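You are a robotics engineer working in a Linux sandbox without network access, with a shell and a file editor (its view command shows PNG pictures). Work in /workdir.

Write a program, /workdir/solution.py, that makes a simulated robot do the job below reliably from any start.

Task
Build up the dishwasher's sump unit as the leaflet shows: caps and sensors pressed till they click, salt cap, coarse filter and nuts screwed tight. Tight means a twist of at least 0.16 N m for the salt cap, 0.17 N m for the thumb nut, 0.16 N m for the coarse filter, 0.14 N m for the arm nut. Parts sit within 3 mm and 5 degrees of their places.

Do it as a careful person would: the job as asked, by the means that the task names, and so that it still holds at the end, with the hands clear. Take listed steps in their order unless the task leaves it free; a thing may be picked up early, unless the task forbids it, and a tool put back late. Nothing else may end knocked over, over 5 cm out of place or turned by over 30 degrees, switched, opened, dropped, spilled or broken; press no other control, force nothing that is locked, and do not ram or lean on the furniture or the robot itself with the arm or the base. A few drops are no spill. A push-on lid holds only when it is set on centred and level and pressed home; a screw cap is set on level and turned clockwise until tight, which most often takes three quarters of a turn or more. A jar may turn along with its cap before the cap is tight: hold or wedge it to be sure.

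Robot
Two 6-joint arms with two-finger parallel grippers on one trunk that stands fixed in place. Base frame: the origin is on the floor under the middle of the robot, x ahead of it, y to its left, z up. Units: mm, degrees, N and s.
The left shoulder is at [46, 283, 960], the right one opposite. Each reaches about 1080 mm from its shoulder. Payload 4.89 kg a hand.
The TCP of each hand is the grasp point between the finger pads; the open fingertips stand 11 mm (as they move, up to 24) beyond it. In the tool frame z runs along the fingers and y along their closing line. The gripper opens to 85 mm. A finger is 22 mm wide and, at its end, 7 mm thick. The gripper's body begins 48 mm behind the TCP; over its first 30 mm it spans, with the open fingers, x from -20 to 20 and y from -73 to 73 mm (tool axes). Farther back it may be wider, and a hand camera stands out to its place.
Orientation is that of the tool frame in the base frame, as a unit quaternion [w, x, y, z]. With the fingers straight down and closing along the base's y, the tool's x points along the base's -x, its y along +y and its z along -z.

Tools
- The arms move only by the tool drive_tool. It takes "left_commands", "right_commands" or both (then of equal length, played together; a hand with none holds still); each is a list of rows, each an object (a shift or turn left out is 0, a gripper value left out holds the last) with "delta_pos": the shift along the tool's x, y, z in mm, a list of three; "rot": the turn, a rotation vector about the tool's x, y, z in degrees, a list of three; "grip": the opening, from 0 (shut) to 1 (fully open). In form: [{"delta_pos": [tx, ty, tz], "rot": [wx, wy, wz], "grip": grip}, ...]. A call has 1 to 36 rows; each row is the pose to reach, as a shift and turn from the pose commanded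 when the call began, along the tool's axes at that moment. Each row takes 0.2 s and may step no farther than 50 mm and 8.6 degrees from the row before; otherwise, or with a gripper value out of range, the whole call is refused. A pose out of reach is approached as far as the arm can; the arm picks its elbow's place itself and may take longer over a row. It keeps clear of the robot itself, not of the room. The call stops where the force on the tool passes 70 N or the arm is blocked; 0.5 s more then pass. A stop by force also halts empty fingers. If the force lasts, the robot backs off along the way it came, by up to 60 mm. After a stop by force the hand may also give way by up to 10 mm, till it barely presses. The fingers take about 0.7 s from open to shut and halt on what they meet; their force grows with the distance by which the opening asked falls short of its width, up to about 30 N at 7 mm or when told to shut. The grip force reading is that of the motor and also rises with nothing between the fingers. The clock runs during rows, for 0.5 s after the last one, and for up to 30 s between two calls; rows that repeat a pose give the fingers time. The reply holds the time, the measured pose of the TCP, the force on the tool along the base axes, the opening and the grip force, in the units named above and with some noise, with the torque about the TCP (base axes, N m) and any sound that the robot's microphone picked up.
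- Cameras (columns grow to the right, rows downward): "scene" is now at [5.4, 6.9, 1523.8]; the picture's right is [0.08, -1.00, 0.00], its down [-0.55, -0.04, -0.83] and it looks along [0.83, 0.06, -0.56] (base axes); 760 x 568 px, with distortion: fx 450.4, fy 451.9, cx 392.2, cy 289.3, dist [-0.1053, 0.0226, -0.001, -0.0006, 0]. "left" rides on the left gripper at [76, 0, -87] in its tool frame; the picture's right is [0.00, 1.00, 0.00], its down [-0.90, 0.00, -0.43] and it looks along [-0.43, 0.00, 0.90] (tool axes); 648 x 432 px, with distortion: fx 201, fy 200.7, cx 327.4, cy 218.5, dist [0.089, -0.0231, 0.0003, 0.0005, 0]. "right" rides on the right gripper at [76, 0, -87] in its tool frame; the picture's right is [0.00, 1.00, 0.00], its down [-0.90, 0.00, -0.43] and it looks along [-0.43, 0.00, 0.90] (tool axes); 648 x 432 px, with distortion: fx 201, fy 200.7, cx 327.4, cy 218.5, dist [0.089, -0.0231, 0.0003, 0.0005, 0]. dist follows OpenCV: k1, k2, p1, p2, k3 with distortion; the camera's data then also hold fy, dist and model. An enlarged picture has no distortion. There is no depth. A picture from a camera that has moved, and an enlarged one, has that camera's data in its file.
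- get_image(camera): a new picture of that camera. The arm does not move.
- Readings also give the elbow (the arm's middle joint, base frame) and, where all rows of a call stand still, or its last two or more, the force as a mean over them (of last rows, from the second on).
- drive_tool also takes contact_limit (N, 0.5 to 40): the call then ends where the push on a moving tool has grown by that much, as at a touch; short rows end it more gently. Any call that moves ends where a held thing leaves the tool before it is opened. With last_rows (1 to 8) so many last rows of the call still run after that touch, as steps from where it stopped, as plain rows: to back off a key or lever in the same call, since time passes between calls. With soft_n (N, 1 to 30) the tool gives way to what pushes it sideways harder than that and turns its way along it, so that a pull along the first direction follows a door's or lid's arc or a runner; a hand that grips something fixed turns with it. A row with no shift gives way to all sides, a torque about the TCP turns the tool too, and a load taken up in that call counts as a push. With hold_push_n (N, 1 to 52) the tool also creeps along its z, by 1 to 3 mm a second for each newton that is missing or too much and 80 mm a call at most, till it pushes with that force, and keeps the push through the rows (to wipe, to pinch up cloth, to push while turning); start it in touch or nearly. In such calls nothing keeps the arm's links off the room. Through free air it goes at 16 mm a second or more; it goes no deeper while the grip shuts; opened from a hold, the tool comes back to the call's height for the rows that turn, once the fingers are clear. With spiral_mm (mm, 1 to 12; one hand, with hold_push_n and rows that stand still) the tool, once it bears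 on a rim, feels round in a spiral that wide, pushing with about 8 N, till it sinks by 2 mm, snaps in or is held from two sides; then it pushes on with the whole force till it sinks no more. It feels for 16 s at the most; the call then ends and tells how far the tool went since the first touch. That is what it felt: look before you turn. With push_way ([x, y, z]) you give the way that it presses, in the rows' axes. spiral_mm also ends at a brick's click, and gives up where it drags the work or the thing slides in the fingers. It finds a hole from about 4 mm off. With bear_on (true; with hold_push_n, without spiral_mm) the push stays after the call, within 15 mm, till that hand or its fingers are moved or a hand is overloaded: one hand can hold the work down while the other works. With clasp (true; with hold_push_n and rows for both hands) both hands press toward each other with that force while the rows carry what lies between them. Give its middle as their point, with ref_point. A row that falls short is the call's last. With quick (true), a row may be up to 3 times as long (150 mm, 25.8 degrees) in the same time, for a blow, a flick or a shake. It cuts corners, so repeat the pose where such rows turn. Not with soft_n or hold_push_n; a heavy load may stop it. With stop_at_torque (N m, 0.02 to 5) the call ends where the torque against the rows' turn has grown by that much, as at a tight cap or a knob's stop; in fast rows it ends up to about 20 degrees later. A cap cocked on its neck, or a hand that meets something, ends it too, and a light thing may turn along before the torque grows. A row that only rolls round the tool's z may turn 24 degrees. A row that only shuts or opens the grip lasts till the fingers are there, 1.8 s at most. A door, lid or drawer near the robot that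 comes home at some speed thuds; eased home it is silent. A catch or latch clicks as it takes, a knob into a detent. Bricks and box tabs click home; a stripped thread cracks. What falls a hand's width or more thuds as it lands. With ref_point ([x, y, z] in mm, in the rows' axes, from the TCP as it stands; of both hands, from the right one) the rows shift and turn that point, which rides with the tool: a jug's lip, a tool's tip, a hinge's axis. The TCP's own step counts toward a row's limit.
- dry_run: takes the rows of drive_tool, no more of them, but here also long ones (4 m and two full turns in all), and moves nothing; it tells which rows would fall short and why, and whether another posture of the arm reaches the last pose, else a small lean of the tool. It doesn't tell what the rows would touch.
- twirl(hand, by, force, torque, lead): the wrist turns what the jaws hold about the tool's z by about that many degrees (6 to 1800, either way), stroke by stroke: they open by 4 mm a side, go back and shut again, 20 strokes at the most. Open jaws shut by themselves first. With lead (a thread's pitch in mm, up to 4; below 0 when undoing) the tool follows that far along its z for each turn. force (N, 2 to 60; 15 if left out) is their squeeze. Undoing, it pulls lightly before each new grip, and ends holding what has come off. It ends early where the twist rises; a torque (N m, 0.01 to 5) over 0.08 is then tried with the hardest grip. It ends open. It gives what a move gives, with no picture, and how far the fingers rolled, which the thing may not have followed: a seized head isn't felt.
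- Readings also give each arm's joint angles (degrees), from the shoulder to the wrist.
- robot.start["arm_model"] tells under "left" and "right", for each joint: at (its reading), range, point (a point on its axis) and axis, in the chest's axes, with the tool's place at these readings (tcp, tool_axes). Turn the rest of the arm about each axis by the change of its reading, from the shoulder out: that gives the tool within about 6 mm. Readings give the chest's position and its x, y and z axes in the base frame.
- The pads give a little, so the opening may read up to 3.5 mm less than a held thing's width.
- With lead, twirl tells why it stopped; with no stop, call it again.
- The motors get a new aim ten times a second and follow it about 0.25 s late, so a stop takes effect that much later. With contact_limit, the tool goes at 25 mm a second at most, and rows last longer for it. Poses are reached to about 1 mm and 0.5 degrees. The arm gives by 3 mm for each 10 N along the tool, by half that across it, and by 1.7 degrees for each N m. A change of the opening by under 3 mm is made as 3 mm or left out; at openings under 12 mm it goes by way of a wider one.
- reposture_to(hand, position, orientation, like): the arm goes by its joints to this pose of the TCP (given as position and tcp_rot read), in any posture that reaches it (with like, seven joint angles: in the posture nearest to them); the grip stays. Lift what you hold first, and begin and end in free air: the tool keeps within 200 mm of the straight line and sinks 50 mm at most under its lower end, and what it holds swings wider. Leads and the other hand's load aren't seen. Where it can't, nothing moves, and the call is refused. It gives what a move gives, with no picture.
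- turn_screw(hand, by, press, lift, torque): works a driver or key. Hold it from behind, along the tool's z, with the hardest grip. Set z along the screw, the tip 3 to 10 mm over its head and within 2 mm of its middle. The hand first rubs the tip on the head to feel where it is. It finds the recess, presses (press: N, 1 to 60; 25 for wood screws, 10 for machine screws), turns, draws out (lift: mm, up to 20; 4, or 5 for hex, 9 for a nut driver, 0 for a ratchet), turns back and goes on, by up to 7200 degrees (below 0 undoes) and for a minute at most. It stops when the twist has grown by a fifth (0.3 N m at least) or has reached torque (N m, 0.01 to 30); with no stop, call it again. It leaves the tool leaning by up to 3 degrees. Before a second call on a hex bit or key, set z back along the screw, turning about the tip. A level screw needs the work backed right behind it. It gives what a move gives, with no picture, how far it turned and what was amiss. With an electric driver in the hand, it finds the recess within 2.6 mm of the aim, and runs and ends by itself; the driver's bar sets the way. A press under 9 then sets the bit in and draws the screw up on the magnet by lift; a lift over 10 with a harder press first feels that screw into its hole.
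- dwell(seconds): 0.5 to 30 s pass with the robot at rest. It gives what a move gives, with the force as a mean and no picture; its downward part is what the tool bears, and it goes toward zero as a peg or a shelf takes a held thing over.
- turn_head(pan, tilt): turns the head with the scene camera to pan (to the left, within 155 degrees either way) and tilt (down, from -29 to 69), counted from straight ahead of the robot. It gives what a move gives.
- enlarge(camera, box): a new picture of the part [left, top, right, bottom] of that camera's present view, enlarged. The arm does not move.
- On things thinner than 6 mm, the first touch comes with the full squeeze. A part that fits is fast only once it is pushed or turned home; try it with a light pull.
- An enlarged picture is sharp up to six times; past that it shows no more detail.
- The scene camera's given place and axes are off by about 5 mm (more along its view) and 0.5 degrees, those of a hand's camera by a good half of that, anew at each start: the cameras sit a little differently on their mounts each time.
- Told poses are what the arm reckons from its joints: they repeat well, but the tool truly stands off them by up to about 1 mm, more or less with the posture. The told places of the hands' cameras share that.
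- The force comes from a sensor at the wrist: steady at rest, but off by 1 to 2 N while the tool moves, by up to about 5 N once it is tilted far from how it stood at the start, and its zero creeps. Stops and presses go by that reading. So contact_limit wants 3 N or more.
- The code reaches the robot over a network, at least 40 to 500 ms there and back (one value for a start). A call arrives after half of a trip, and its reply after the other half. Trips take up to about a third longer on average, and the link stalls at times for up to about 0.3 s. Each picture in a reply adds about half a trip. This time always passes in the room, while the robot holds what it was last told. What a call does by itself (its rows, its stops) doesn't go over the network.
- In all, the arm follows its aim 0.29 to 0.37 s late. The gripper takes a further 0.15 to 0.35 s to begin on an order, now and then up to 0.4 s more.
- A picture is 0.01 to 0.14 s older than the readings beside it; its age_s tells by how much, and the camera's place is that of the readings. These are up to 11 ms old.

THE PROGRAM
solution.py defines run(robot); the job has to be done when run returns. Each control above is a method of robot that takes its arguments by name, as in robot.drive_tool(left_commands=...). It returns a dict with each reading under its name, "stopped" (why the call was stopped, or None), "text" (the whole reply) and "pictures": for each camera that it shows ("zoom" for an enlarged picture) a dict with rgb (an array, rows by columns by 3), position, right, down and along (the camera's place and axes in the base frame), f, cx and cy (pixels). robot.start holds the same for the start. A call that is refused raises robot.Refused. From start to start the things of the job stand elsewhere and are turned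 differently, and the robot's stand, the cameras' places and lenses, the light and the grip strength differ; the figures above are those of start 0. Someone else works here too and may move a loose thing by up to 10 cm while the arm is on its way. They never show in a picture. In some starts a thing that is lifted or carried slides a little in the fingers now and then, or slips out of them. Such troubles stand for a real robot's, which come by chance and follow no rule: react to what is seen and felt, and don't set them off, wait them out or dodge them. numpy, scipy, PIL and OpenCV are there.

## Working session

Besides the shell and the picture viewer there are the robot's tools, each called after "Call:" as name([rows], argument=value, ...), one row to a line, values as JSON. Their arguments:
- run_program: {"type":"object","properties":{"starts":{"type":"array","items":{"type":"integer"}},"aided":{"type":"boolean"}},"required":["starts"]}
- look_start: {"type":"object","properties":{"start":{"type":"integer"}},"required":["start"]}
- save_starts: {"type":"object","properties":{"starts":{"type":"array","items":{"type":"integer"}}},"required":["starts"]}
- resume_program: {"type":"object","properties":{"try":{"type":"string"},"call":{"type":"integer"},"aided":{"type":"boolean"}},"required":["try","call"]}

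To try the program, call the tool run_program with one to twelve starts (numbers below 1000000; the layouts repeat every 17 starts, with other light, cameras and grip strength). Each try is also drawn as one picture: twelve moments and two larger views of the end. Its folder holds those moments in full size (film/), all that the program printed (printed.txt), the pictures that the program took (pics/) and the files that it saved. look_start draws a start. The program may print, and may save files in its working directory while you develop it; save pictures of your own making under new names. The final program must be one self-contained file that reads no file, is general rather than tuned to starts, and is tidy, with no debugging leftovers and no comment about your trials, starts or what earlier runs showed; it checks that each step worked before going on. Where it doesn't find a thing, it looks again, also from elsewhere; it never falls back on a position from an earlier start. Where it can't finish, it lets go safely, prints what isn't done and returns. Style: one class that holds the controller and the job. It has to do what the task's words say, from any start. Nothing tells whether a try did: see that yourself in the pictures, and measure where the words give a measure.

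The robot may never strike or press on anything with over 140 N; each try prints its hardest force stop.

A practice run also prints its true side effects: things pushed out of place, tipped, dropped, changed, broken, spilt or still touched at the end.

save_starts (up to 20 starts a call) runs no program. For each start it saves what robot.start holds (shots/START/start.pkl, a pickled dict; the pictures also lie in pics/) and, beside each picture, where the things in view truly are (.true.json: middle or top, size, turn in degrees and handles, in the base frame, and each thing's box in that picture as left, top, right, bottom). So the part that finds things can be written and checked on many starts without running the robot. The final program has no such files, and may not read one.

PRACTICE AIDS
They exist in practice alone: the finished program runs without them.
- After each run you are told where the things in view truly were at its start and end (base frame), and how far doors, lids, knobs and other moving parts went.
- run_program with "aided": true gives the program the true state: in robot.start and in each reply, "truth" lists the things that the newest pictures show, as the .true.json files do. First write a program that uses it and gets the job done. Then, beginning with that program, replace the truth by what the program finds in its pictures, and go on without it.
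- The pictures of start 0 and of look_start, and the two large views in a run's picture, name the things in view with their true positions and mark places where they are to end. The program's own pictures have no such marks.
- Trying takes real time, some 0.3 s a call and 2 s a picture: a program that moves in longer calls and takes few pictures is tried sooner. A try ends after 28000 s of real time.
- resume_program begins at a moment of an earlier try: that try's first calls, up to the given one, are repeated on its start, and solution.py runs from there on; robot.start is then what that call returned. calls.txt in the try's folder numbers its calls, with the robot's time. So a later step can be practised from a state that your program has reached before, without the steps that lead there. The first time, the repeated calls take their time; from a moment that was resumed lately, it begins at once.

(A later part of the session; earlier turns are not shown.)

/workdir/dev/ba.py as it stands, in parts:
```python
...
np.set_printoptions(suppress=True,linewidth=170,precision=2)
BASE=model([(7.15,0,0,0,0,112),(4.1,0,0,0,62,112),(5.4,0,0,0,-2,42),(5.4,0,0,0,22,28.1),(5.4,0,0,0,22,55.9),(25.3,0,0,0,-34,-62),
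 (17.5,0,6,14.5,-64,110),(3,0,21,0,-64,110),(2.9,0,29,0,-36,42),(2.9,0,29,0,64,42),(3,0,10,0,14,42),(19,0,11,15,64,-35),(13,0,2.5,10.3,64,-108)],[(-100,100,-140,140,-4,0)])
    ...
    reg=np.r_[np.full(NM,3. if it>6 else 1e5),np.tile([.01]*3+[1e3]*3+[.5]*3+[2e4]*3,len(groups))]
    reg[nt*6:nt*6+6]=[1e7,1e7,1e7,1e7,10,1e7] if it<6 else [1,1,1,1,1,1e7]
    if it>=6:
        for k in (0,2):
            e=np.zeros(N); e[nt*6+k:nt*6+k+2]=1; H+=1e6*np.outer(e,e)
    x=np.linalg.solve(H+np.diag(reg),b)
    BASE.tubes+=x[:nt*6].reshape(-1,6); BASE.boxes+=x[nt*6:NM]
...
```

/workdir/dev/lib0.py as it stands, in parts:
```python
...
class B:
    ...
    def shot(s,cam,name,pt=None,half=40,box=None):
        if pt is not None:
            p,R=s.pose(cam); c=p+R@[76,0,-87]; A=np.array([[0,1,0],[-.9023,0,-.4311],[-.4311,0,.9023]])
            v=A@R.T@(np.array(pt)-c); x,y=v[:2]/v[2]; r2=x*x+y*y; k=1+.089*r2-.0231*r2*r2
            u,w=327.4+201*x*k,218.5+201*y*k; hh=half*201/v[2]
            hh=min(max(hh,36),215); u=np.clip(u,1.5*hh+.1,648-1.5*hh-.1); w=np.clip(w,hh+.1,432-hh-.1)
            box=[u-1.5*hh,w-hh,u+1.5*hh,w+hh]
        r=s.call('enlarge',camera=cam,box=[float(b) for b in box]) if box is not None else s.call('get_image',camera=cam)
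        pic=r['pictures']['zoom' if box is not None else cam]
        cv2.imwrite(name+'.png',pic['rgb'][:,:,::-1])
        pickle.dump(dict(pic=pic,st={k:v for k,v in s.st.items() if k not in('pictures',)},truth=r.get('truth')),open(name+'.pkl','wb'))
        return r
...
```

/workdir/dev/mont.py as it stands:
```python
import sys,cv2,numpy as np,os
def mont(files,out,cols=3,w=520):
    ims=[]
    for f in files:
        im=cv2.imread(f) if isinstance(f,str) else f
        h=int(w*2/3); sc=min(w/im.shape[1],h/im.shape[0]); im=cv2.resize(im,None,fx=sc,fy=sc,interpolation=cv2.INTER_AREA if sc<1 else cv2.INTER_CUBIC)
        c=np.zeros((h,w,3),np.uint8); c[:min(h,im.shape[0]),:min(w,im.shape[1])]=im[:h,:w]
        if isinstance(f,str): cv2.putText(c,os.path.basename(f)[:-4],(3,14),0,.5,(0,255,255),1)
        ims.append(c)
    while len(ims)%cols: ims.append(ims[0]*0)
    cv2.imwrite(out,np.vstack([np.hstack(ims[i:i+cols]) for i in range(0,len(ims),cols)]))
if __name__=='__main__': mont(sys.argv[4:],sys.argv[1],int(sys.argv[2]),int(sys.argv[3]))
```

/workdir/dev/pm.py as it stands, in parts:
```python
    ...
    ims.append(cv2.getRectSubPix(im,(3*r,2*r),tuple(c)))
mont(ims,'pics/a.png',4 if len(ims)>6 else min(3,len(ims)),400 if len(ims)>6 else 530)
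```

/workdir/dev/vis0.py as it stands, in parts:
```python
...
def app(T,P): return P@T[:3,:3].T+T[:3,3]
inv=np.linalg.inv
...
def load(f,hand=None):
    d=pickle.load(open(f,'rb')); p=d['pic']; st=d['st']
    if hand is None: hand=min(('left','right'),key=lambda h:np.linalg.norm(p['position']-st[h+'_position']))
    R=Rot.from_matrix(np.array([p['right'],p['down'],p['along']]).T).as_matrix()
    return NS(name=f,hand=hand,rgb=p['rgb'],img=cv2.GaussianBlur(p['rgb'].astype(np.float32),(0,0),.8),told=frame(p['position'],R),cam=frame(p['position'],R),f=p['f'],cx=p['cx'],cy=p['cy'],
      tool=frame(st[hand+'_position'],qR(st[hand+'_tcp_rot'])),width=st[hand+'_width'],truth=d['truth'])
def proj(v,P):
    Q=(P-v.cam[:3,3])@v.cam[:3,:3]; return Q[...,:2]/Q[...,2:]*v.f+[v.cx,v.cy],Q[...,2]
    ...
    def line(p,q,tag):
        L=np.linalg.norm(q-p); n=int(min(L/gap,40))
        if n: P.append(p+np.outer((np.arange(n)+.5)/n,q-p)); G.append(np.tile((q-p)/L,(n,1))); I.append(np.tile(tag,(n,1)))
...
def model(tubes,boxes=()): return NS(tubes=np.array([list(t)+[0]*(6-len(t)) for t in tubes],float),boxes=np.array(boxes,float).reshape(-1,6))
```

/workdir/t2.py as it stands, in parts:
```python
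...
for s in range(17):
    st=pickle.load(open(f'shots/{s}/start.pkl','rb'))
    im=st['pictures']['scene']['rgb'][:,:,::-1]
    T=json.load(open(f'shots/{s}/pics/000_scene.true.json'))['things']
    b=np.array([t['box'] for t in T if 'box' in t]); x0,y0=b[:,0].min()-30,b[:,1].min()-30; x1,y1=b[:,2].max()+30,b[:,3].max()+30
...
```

Call:
run_program(starts=[11])

```text
start 11: the program ran to its end; ended at 21 s after 15 calls; force stops 0; side effects: none; picture: runs/007_start11/film.png
truly, at the start (base frame, mm): check valve middle [840.0, -168.0, 760.0], turned -126.0 degrees; float middle [686.0, 234.0, 757.0], turned -134.0 degrees; diverter disc middle [666.0, 305.0, 755.0], turned 102.0 degrees; diverter cover middle [795.0, 325.0, 789.0], turned -90.0 degrees; fine filter middle [750.0, -150.0, 777.0], turned -90.0 degrees; steel screen middle [662.0, -264.0, 754.0], turned -14.0 degrees; bearing ring middle [896.0, 432.0, 752.0], turned -116.0 degrees; spray arm middle [675.0, 50.0, 756.0], turned -90.0 degrees; valve cap middle [688.0, -137.0, 757.0], turned 22.0 degrees; soil sensor middle [835.0, 235.0, 765.0], turned -90.0 degrees; heat probe middle [785.0, 235.0, 768.0], turned -90.0 degrees; float dome middle [917.0, 287.0, 764.0], turned -124.0 degrees; salt cap middle [805.0, -281.0, 758.0], turned 111.0 degrees; thumb nut middle [813.0, 399.0, 755.0], turned 142.0 degrees; thumb nut middle [809.0, 453.0, 755.0], turned -115.0 degrees; coarse filter middle [910.0, -284.0, 778.0], turned -143.0 degrees
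truly, at the end (base frame, mm): check valve middle [840.0, -168.0, 760.0], turned -126.0 degrees; float middle [686.0, 234.0, 757.0], turned -134.0 degrees; diverter disc middle [666.0, 305.0, 755.0], turned 102.0 degrees; diverter cover middle [795.0, 325.0, 789.0], turned -90.0 degrees; fine filter middle [750.0, -150.0, 777.0], turned -90.0 degrees; steel screen middle [662.0, -264.0, 754.0], turned -14.0 degrees; bearing ring middle [896.0, 432.0, 752.0], turned -116.0 degrees; spray arm middle [675.0, 50.0, 756.0], turned -90.0 degrees; valve cap middle [688.0, -137.0, 757.0], turned 22.0 degrees; soil sensor middle [835.0, 235.0, 765.0], turned -90.0 degrees; heat probe middle [785.0, 235.0, 768.0], turned -90.0 degrees; float dome middle [917.0, 287.0, 764.0], turned -124.0 degrees; salt cap middle [805.0, -281.0, 758.0], turned 111.0 degrees; thumb nut middle [813.0, 399.0, 755.0], turned 142.0 degrees; thumb nut middle [809.0, 453.0, 755.0], turned -115.0 degrees; coarse filter middle [910.0, -284.0, 778.0], turned -143.0 degrees
```

```bash
cd /workdir; cat > dev/gp.py <<'E'
import sys,glob
from vis0 import *
d=sorted(glob.glob('runs/*_start11'))[-1]; ims=[]
for k in (0,2,4):
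    v=load(f'{d}/g{k}.pkl','left'); S=2.6
    a,z=np.meshgrid(np.arange(-100,100,1/S),np.arange(-260,40,1/S))
    if k<4: P=np.stack([0*a+11,a,z],-1)
    else: P=np.stack([a+20,0*a,z],-1)
    u=proj(v,app(v.tool,P))[0].astype(np.float32); im=cv2.remap(((v.rgb/255.)**.5*255).astype(np.uint8)[:,:,::-1],u[...,0],u[...,1],cv2.INTER_CUBIC)
    for t in range(-100,100,20): cv2.line(im,(int((t+100)*S),0),(int((t+100)*S),9999),(0,255,255),1); cv2.putText(im,str(t+20*(k==4)),(int((t+100)*S),775),0,.4,(0,0,255))
    for t in range(-260,40,20): cv2.line(im,(0,int((t+260)*S)),(9999,int((t+260)*S)),(0,255,255),1); cv2.putText(im,str(t),(0,int((t+260)*S)),0,.4,(0,0,255))
    ims.append(im); print(app(inv(v.tool),v.cam[:3,3]))
cv2.imwrite('pics/a.png',np.hstack(ims))
E
python3 dev/gp.py
```

```text
[ 487.06882324   23.44656024 -185.90944097]
[ 486.34829523   25.13747174 -186.39579726]
[ -28.38996784  486.48352866 -186.32081491]
```

View /workdir/pics/a.png

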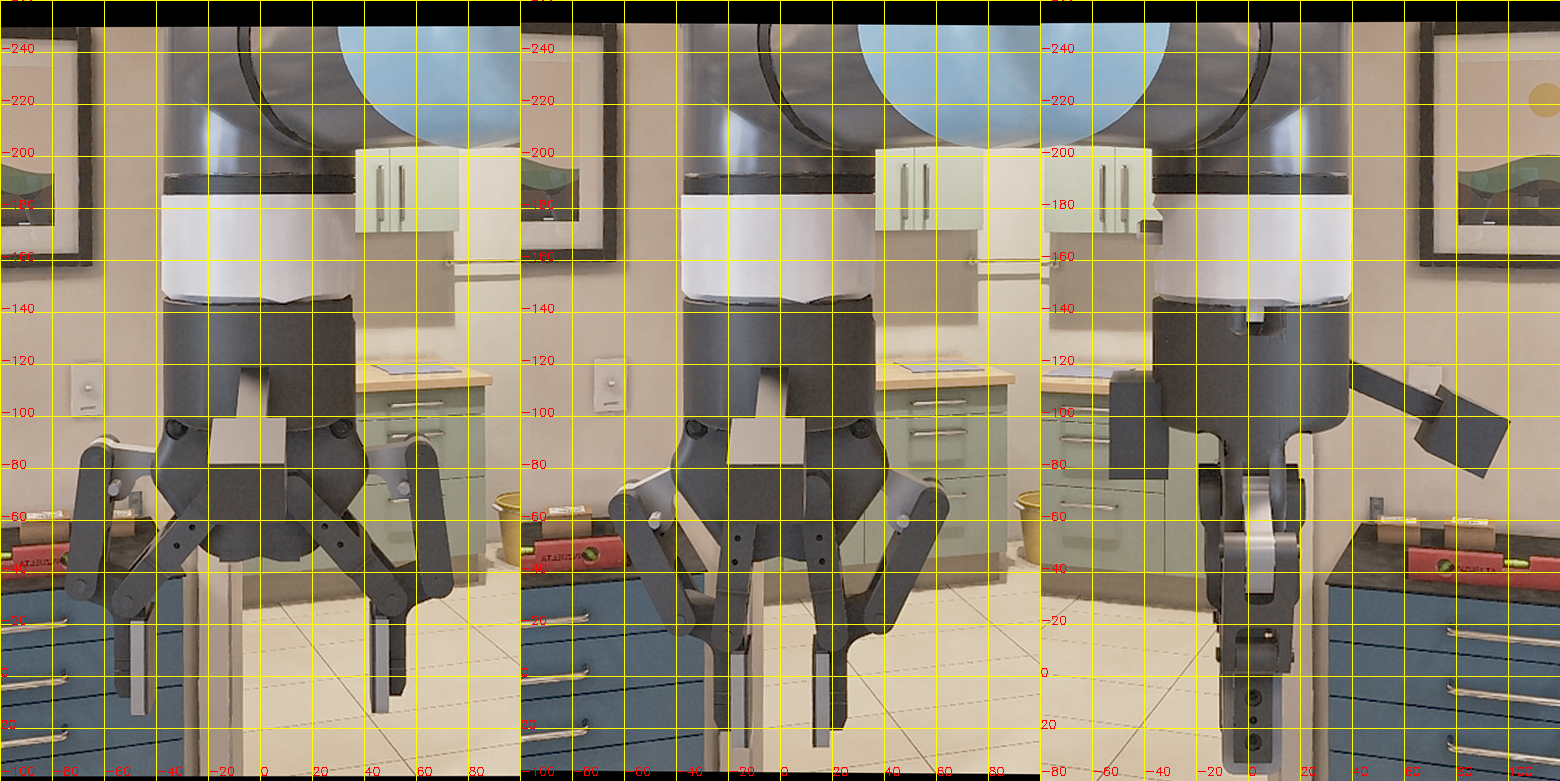

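```bash
cd /workdir; python3 - <<'E'
s=open('dev/ba.py').read()
a=s.index('BASE=model'); b=s.index('ST=')
s=s[:a]+'''BASE=model([(7.15,0,0,0,-2,112),(4.1,0,0,0,60,112),(5.4,0,0,0,-4,42),(5.4,0,0,0,20,28.1),(5.4,0,0,0,20,55.9),(25.3,0,0,0,-36,-62),
 (17.5,0,6,14.5,-66,110),(3,0,21,0,-66,110),(2.9,0,29,0,-38,42),(2.9,0,29,0,62,42),(3,0,10,0,12,42),(19,0,11,15,62,-35),(13,0,4,10.3,62,-108)],[(-95,95,-140,140,-4,0)])
'''+s[b:]
s=s.replace("sx+153","sx+155").replace("for k in (0,2):","for k in (2,):").replace("[1e7,1e7,1e7,1e7,10,1e7]","[10,10,1e7,1e7,10,1e7]").replace("    x=np.linalg.solve","    reg[10*6+4]=1e7\n    x=np.linalg.solve").replace("-95,95","-97,97")
open('dev/ba.py','w').write(s)
E
python3 dev/ba.py cam | tail -13
cat > dev/t4.py <<'E'
import pickle,cv2,numpy as np,json
from mont import mont
ims=[]
for s in range(17):
    st=pickle.load(open(f'shots/{s}/start.pkl','rb')); p=st['pictures']['scene']
    sx,sy,_=[t for t in json.load(open(f'shots/{s}/pics/000_scene.true.json'))['things'] if t['name']=='spray arm'][0]['centre']
    x,y=np.meshgrid(np.arange(520,180,-1.5),np.arange(330,-650,-1.5),indexing='ij')
    P=np.stack([x+sx,y+sy,0*x+740],-1)-p['position']; Q=np.stack([P@p[k] for k in('right','down','along')],-1).reshape(-1,3)
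    u=cv2.projectPoints(Q,np.zeros(3),np.zeros(3),np.array([[p['f'],0,p['cx']],[0,p['fy'],p['cy']],[0,0,1]]),np.array(p['dist']))[0].reshape(*x.shape,2).astype(np.float32)
    im=cv2.remap(p['rgb'][:,:,::-1],u[...,0],u[...,1],cv2.INTER_CUBIC)
    for t in (250,300,350,400): cv2.line(im,(0,int((520-t)/1.5)),(999,int((520-t)/1.5)),(0,0,255),1)
    cv2.putText(im,str(s),(3,20),0,.7,(0,0,255),2); ims.append(im)
ims.append(im*0)
cv2.imwrite('pics/a.png',cv2.resize(np.vstack([np.hstack(ims[i:i+3]) for i in range(0,18,3)]),None,fx=.75,fy=.75,interpolation=cv2.INTER_AREA))
E
python3 dev/t4.py; python3 dev/mont.py pics/b.png 2 500 runs/007_start11/g5.png runs/007_start11/g3.png
```

```text
[[   7.16    0.      0.      0.     -2.08  111.89]
 [   4.12    0.      0.      0.     59.86  111.91]
 [   5.37    0.      0.      0.     -4.01   42.21]
 [   5.36    0.      0.      0.     19.65   27.96]
 [   5.36    0.      0.      0.     20.21   55.71]
 [  25.32    0.      0.      0.    -36.04  -61.93]
 [  17.56    0.      5.84   14.5   -66.01  109.9 ]
 [   3.04    0.     20.95    0.    -66.01  109.91]
 [   2.84    0.     28.79    0.    -37.99   42.06]
 [   2.83    0.     28.84    0.     61.96   42.  ]
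 [   2.94    0.      9.85    0.     12.     42.03]
 [  18.96    0.     10.83   14.96   61.93  -35.01]
 [  13.08    0.      2.47   10.36   61.61 -107.86]] [[ -98.02   97.84 -139.92  139.92   -1.74    0.  ]]
```

View /workdir/pics/a.png

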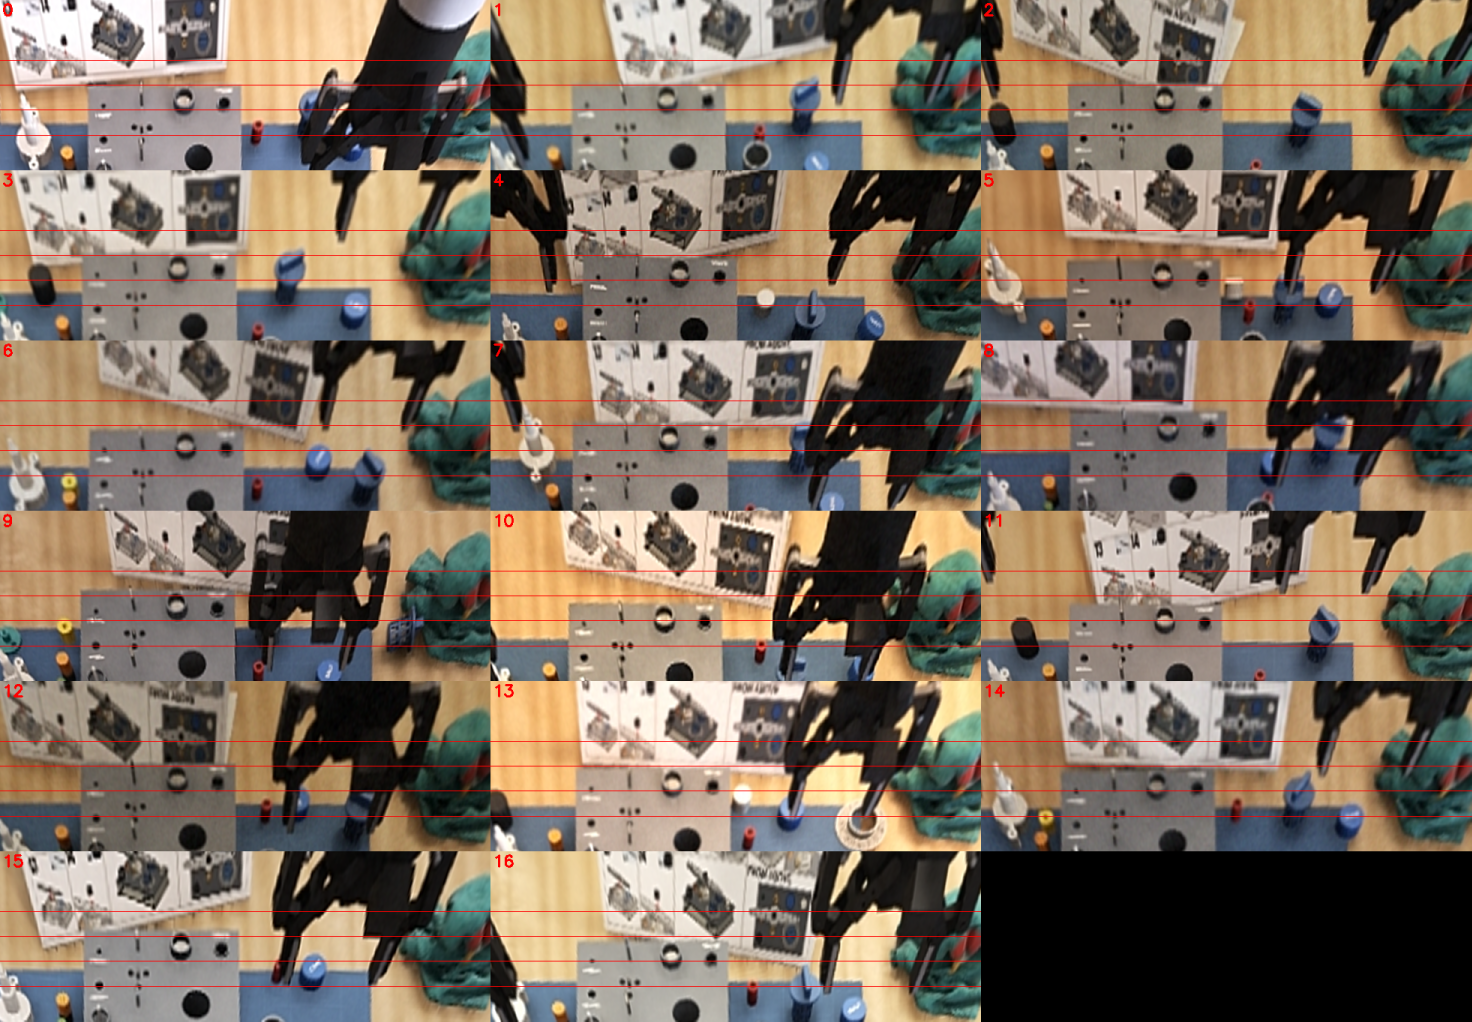

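View /workdir/pics/b.png

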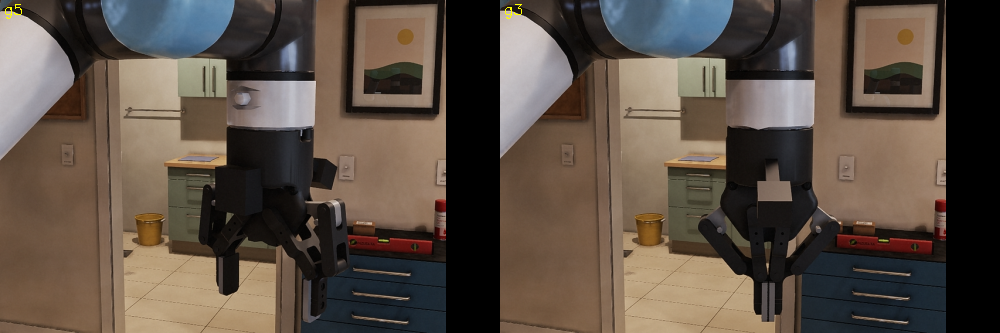

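```bash
cd /workdir; ls; ls dev runs; wc -l dev/*.py
```

```text
dev
pics
runs
shots
solution.py
start0
t1.py
t2.py
dev:
ba.py
cal_cam.pkl
cal_hyb.pkl
cal_tool.pkl
fing.py
gp.py
lib0.py
mont.py
pm.py
t3.py
t4.py
tri.py
vis0.py

runs:
002_start0
003_start9
004_start0
006_start0
006_start11
006_start12
006_start9
007_start11
   46 dev/ba.py
   22 dev/fing.py
   13 dev/gp.py
   48 dev/lib0.py
   12 dev/mont.py
   74 dev/pm.py
    8 dev/t3.py
   14 dev/t4.py
   17 dev/tri.py
   93 dev/vis0.py
  347 total
```

```bash
cd /workdir; cat dev/lib0.py; cat dev/vis0.py
```

```text
import numpy as np, cv2, time, pickle
from scipy.spatial.transform import Rotation as Rot
def qR(q): return Rot.from_quat([q[1],q[2],q[3],q[0]]).as_matrix()
def rv(v): return Rot.from_rotvec(np.radians(v)).as_matrix()
DOWN=np.diag([-1.,1,-1])
def tool(yaw=0,pitch=0): return rv([0,0,yaw])@rv([0,-pitch,0])@DOWN
class B:
    def __init__(s,robot): s.r=robot; s.st=robot.start; s.log=[]
    def pose(s,h): return np.array(s.st[h+'_position'],float),qR(s.st[h+'_tcp_rot'])
    def call(s,name,**k):
        t=time.time(); r=getattr(s.r,name)(**k)
        if 'left_position' in r: s.st=r
        s.dt=time.time()-t
        return r
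    def go(s,h,p,R=None,grip=None,step=40,rstep=8,hold=0,**k):
        while True:
            p0,R0=s.pose(h)
            if R is None: R=R0
            d=R0.T@(np.array(p,float)-p0); w=np.degrees(Rot.from_matrix(R0.T@R).as_rotvec())
            n=max(1,int(np.ceil(max(np.linalg.norm(d)/step,np.linalg.norm(w)/rstep))))
            m=min(n,36-hold)
            rows=[dict(delta_pos=(d*i/n).tolist(),rot=(w*i/n).tolist()) for i in range(1,m+1)]
            rows+=[dict(rows[-1]) for _ in range(hold)]
            if grip is not None:
                for r in rows: r['grip']=grip/85
            r=s.call('drive_tool',**{h+'_commands':rows},**k)
            if m==n or r['stopped']: return r
    def rep(s,h,tag=''):
        r=s.st
        print(tag,'t',r['time'],'p',r[h+'_position'],'q',r[h+'_tcp_rot'],'F',r[h+'_wrist_force'],'T',r[h+'_ft_torque'],'w',r[h+'_width'],r[h+'_grip_force'],'stop',r['stopped'],'dt %.1f'%s.dt,file=open('log.txt','a'))
    def shot(s,cam,name,pt=None,half=40,box=None):
        if pt is not None:
            p,R=s.pose(cam); c=p+R@[76,0,-87]; A=np.array([[0,1,0],[-.9023,0,-.4311],[-.4311,0,.9023]])
            v=A@R.T@(np.array(pt)-c); x,y=v[:2]/v[2]; r2=x*x+y*y; k=1+.089*r2-.0231*r2*r2
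            u,w=327.4+201*x*k,218.5+201*y*k; hh=half*201/v[2]
            hh=min(max(hh,36),215); u=np.clip(u,1.5*hh+.1,648-1.5*hh-.1); w=np.clip(w,hh+.1,432-hh-.1)
            box=[u-1.5*hh,w-hh,u+1.5*hh,w+hh]
        r=s.call('enlarge',camera=cam,box=[float(b) for b in box]) if box is not None else s.call('get_image',camera=cam)
        pic=r['pictures']['zoom' if box is not None else cam]
        cv2.imwrite(name+'.png',pic['rgb'][:,:,::-1])
        pickle.dump(dict(pic=pic,st={k:v for k,v in s.st.items() if k not in('pictures',)},truth=r.get('truth')),open(name+'.pkl','wb'))
        return r
    def go2(s,T,step=45,rstep=8,hold=0):
        D={}
        for h,(p,R) in T.items():
            p0,R0=s.pose(h); D[h]=(R0.T@(np.array(p,float)-p0),np.degrees(Rot.from_matrix(R0.T@R).as_rotvec()))
        n=max(max(1,int(np.ceil(max(np.linalg.norm(d)/step,np.linalg.norm(w)/rstep)))) for d,w in D.values())
        return s.call('drive_tool',**{h+'_commands':[dict(delta_pos=(d*min(i,n)/n).tolist(),rot=(w*min(i,n)/n).tolist()) for i in range(1,n+1+hold)] for h,(d,w) in D.items()})
import numpy as np, cv2, pickle
from types import SimpleNamespace as NS
from scipy.spatial.transform import Rotation as Rot
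def qR(q): return Rot.from_quat([q[1],q[2],q[3],q[0]]).as_matrix()
def frame(p=(0,0,0),R=None):
    T=np.eye(4); T[:3,3]=p
    if R is not None: T[:3,:3]=R
    return T
def nudge(T,d,c=None):
    c=T[:3,3] if c is None else c
    R=Rot.from_rotvec(d[3:6]).as_matrix(); return frame(R@(T[:3,3]-c)+c+d[:3],R@T[:3,:3])
def app(T,P): return P@T[:3,:3].T+T[:3,3]
inv=np.linalg.inv
s_,c_=np.sin(np.radians(25.5)),np.cos(np.radians(25.5))
MOUNT=frame([76,0,-87],np.array([[0,1,0],[-c_,0,-s_],[-s_,0,c_]]).T)
def load(f,hand=None):
    d=pickle.load(open(f,'rb')); p=d['pic']; st=d['st']
    if hand is None: hand=min(('left','right'),key=lambda h:np.linalg.norm(p['position']-st[h+'_position']))
    R=Rot.from_matrix(np.array([p['right'],p['down'],p['along']]).T).as_matrix()
    return NS(name=f,hand=hand,rgb=p['rgb'],img=cv2.GaussianBlur(p['rgb'].astype(np.float32),(0,0),.8),told=frame(p['position'],R),cam=frame(p['position'],R),f=p['f'],cx=p['cx'],cy=p['cy'],
      tool=frame(st[hand+'_position'],qR(st[hand+'_tcp_rot'])),width=st[hand+'_width'],truth=d['truth'])
def proj(v,P):
    Q=(P-v.cam[:3,3])@v.cam[:3,:3]; return Q[...,:2]/Q[...,2:]*v.f+[v.cx,v.cy],Q[...,2]
def tip(w): return np.sqrt(57.5**2-(w/2-5.7)**2)-33
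def hit_boxes(B,P,D):
    with np.errstate(all='ignore'):
        a=(B[None,:,0::2]-P[:,None])/D[:,None]; b=(B[None,:,1::2]-P[:,None])/D[:,None]
    return (np.minimum(np.maximum(a,b).min(2),1)>np.maximum(np.minimum(a,b).max(2),0)).any(1)
def hit_tubes(U,P,D,e=.12):
    r,z0,z1,bore,x,y=U.T; px,py,pz=P[:,:1]-x,P[:,1:2]-y,P[:,2:]; dx,dy,dz=D[:,:1],D[:,1:2],D[:,2:]+1e-9
    a=dx*dx+dy*dy+1e-9; m=-(px*dx+py*dy)/a; q=(px*px+py*py)/a-m*m
    ta,tb=(z0+e-pz)/dz,(z1-e-pz)/dz
    ho=np.sqrt(np.maximum((r-e)**2/a-q,0)); hi=np.sqrt(np.maximum((bore+e)**2/a-q,0))*(bore>0)
    lo=np.maximum(np.maximum(np.minimum(ta,tb),m-ho),0); up=np.minimum(np.maximum(ta,tb),m+ho)
    return ((up>lo)&((lo<m-hi)|(up>m+hi))).any(1)
def fingers(w):
    t=tip(w); a=w/2; B=[]
    for s in (1,-1):
        for x,y0,y1,z0,z1 in ((12.5,a-1,a+9,t-38,t+1.5),(15,a+6,a+22,t-50,t-8),(21,a-2,75,-80,t-36)):
            B.append([-x,x,*sorted((s*y0,s*y1)),z0,z1])
    return np.array(B+[[-21,21,-45,45,-80,-46]])
def edges(M,T,v,gap=1.5):
    eye=app(inv(T),v.cam[:3,3]); P,G,I=[],[],[]
    def rim(r,z,x,y,tag):
        n=int(np.clip(2*np.pi*r/gap,16,72)); a=np.arange(n)*2*np.pi/n; c,s=np.cos(a),np.sin(a)
        P.append(np.c_[x+r*c,y+r*s,np.full(n,z)]); G.append(np.c_[-s,c,0*c]); I.append(np.tile(tag,(n,1)))
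    def line(p,q,tag):
        L=np.linalg.norm(q-p); n=int(min(L/gap,40))
        if n: P.append(p+np.outer((np.arange(n)+.5)/n,q-p)); G.append(np.tile((q-p)/L,(n,1))); I.append(np.tile(tag,(n,1)))
    for i,(r,z0,z1,b,x,y) in enumerate(M.tubes):
        rim(r,z1,x,y,(i,0,2))
        if z1>z0:
            rim(r,z0,x,y,(i,0,1))
            if b: rim(b,z1,x,y,(i,3,2))
            if b and eye[2]<z0: rim(b,z0,x,y,(i,3,1))
            d=np.hypot(eye[0]-x,eye[1]-y)
            if d>r and z1-z0>2:
                for s in (1,-1):
                    a=np.arctan2(eye[1]-y,eye[0]-x)+s*np.arccos(r/d); px,py=x+r*np.cos(a),y+r*np.sin(a)
                    line(np.array([px,py,z0]),np.array([px,py,z1]),(i,0,-1))
    for i,b in enumerate(M.boxes):
        for k in range(3):
            for u in (0,1):
                for w in (0,1):
                    p=np.zeros(3); p[(k+1)%3]=b[2*((k+1)%3)+u]; p[(k+2)%3]=b[2*((k+2)%3)+w]; q=p.copy(); p[k],q[k]=b[2*k:2*k+2]
                    line(p,q,(100+i,2*((k+1)%3)+u,2*((k+2)%3)+w))
    P,G,I=np.vstack(P),np.vstack(G),np.vstack(I)
    ok=~hit_tubes(M.tubes,P,eye-P)
    if len(M.boxes): ok&=~hit_boxes(M.boxes+[.1,-.1]*3,P,eye-P)
    L=P[ok]; P,G,I=app(T,L),G[ok]@T[:3,:3].T,I[ok]
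    Q=app(MOUNT@inv(v.cam),P); uv,z=proj(v,P); h,w=v.img.shape[:2]
    ok=~hit_boxes(fingers(v.width),Q,MOUNT[:3,3]-Q)&(uv[:,0]>4)&(uv[:,0]<w-5)&(uv[:,1]>4)&(uv[:,1]<h-5)&(z>10)
    return P[ok],G[ok],I[ok],L[ok]
def measure(v,P,G,reach):
    uv,z=proj(v,P); t=proj(v,P+.01*G)[0]-uv; t/=np.linalg.norm(t,axis=1,keepdims=True)+1e-12; n=t[:,::-1]*[1,-1]; s=v.f/z
    K=12; step=np.maximum(reach*s/K,.4); k=np.arange(-K-1,K+2)
    pr=0
    for j in (-1,0,1):
        X=(uv[:,None]+n[:,None]*(step[:,None]*k)[...,None]+(t*j*np.maximum(step,1.5)[:,None])[:,None]).astype(np.float32)
        pr=pr+cv2.remap(v.img,X[...,0],X[...,1],cv2.INTER_LINEAR,borderMode=cv2.BORDER_REPLICATE)/3
    g=np.linalg.norm(pr[:,2:]-pr[:,:-2],axis=2)/np.minimum(2*step,3)[:,None]/(np.sqrt(pr.mean((1,2)))[:,None]+3)
    peak=(g[:,1:-1]>=g[:,2:])&(g[:,1:-1]>g[:,:-2]); kk=k[2:-2]; gi=g[:,1:-1]
    sc=peak*np.sqrt(gi)*np.exp(-.5*(kk/(.6*K))**2); b=sc.argmax(1); i=np.arange(len(P))
    a0,a1,a2=g[i,b],g[i,b+1],g[i,b+2]; off=(kk[b]+.5*(a0-a2)/np.minimum(a0-2*a1+a2,-1e-6).clip(max=-1e-6)*(sc[i,b]>0))*step/s
    w=(sc[i,b]>0)*a1**2/(a1**2+.2**2)
    R=v.cam[:3,:3]; xy=(uv-[v.cx,v.cy])/v.f; J=np.c_[n,-(n*xy).sum(1)]@R.T
    return off,w,J
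def draw(v,items):
    im=cv2.resize(v.rgb[:,:,::-1],None,fx=2,fy=2,interpolation=cv2.INTER_CUBIC)
    for M,T in items:
        for u in proj(v,edges(M,T,v)[0])[0]: cv2.circle(im,tuple(((u+.25)*2*16).astype(int)),24,(255,0,255),-1,cv2.LINE_AA,4)
    return im
def model(tubes,boxes=()): return NS(tubes=np.array([list(t)+[0]*(6-len(t)) for t in tubes],float),boxes=np.array(boxes,float).reshape(-1,6))
```

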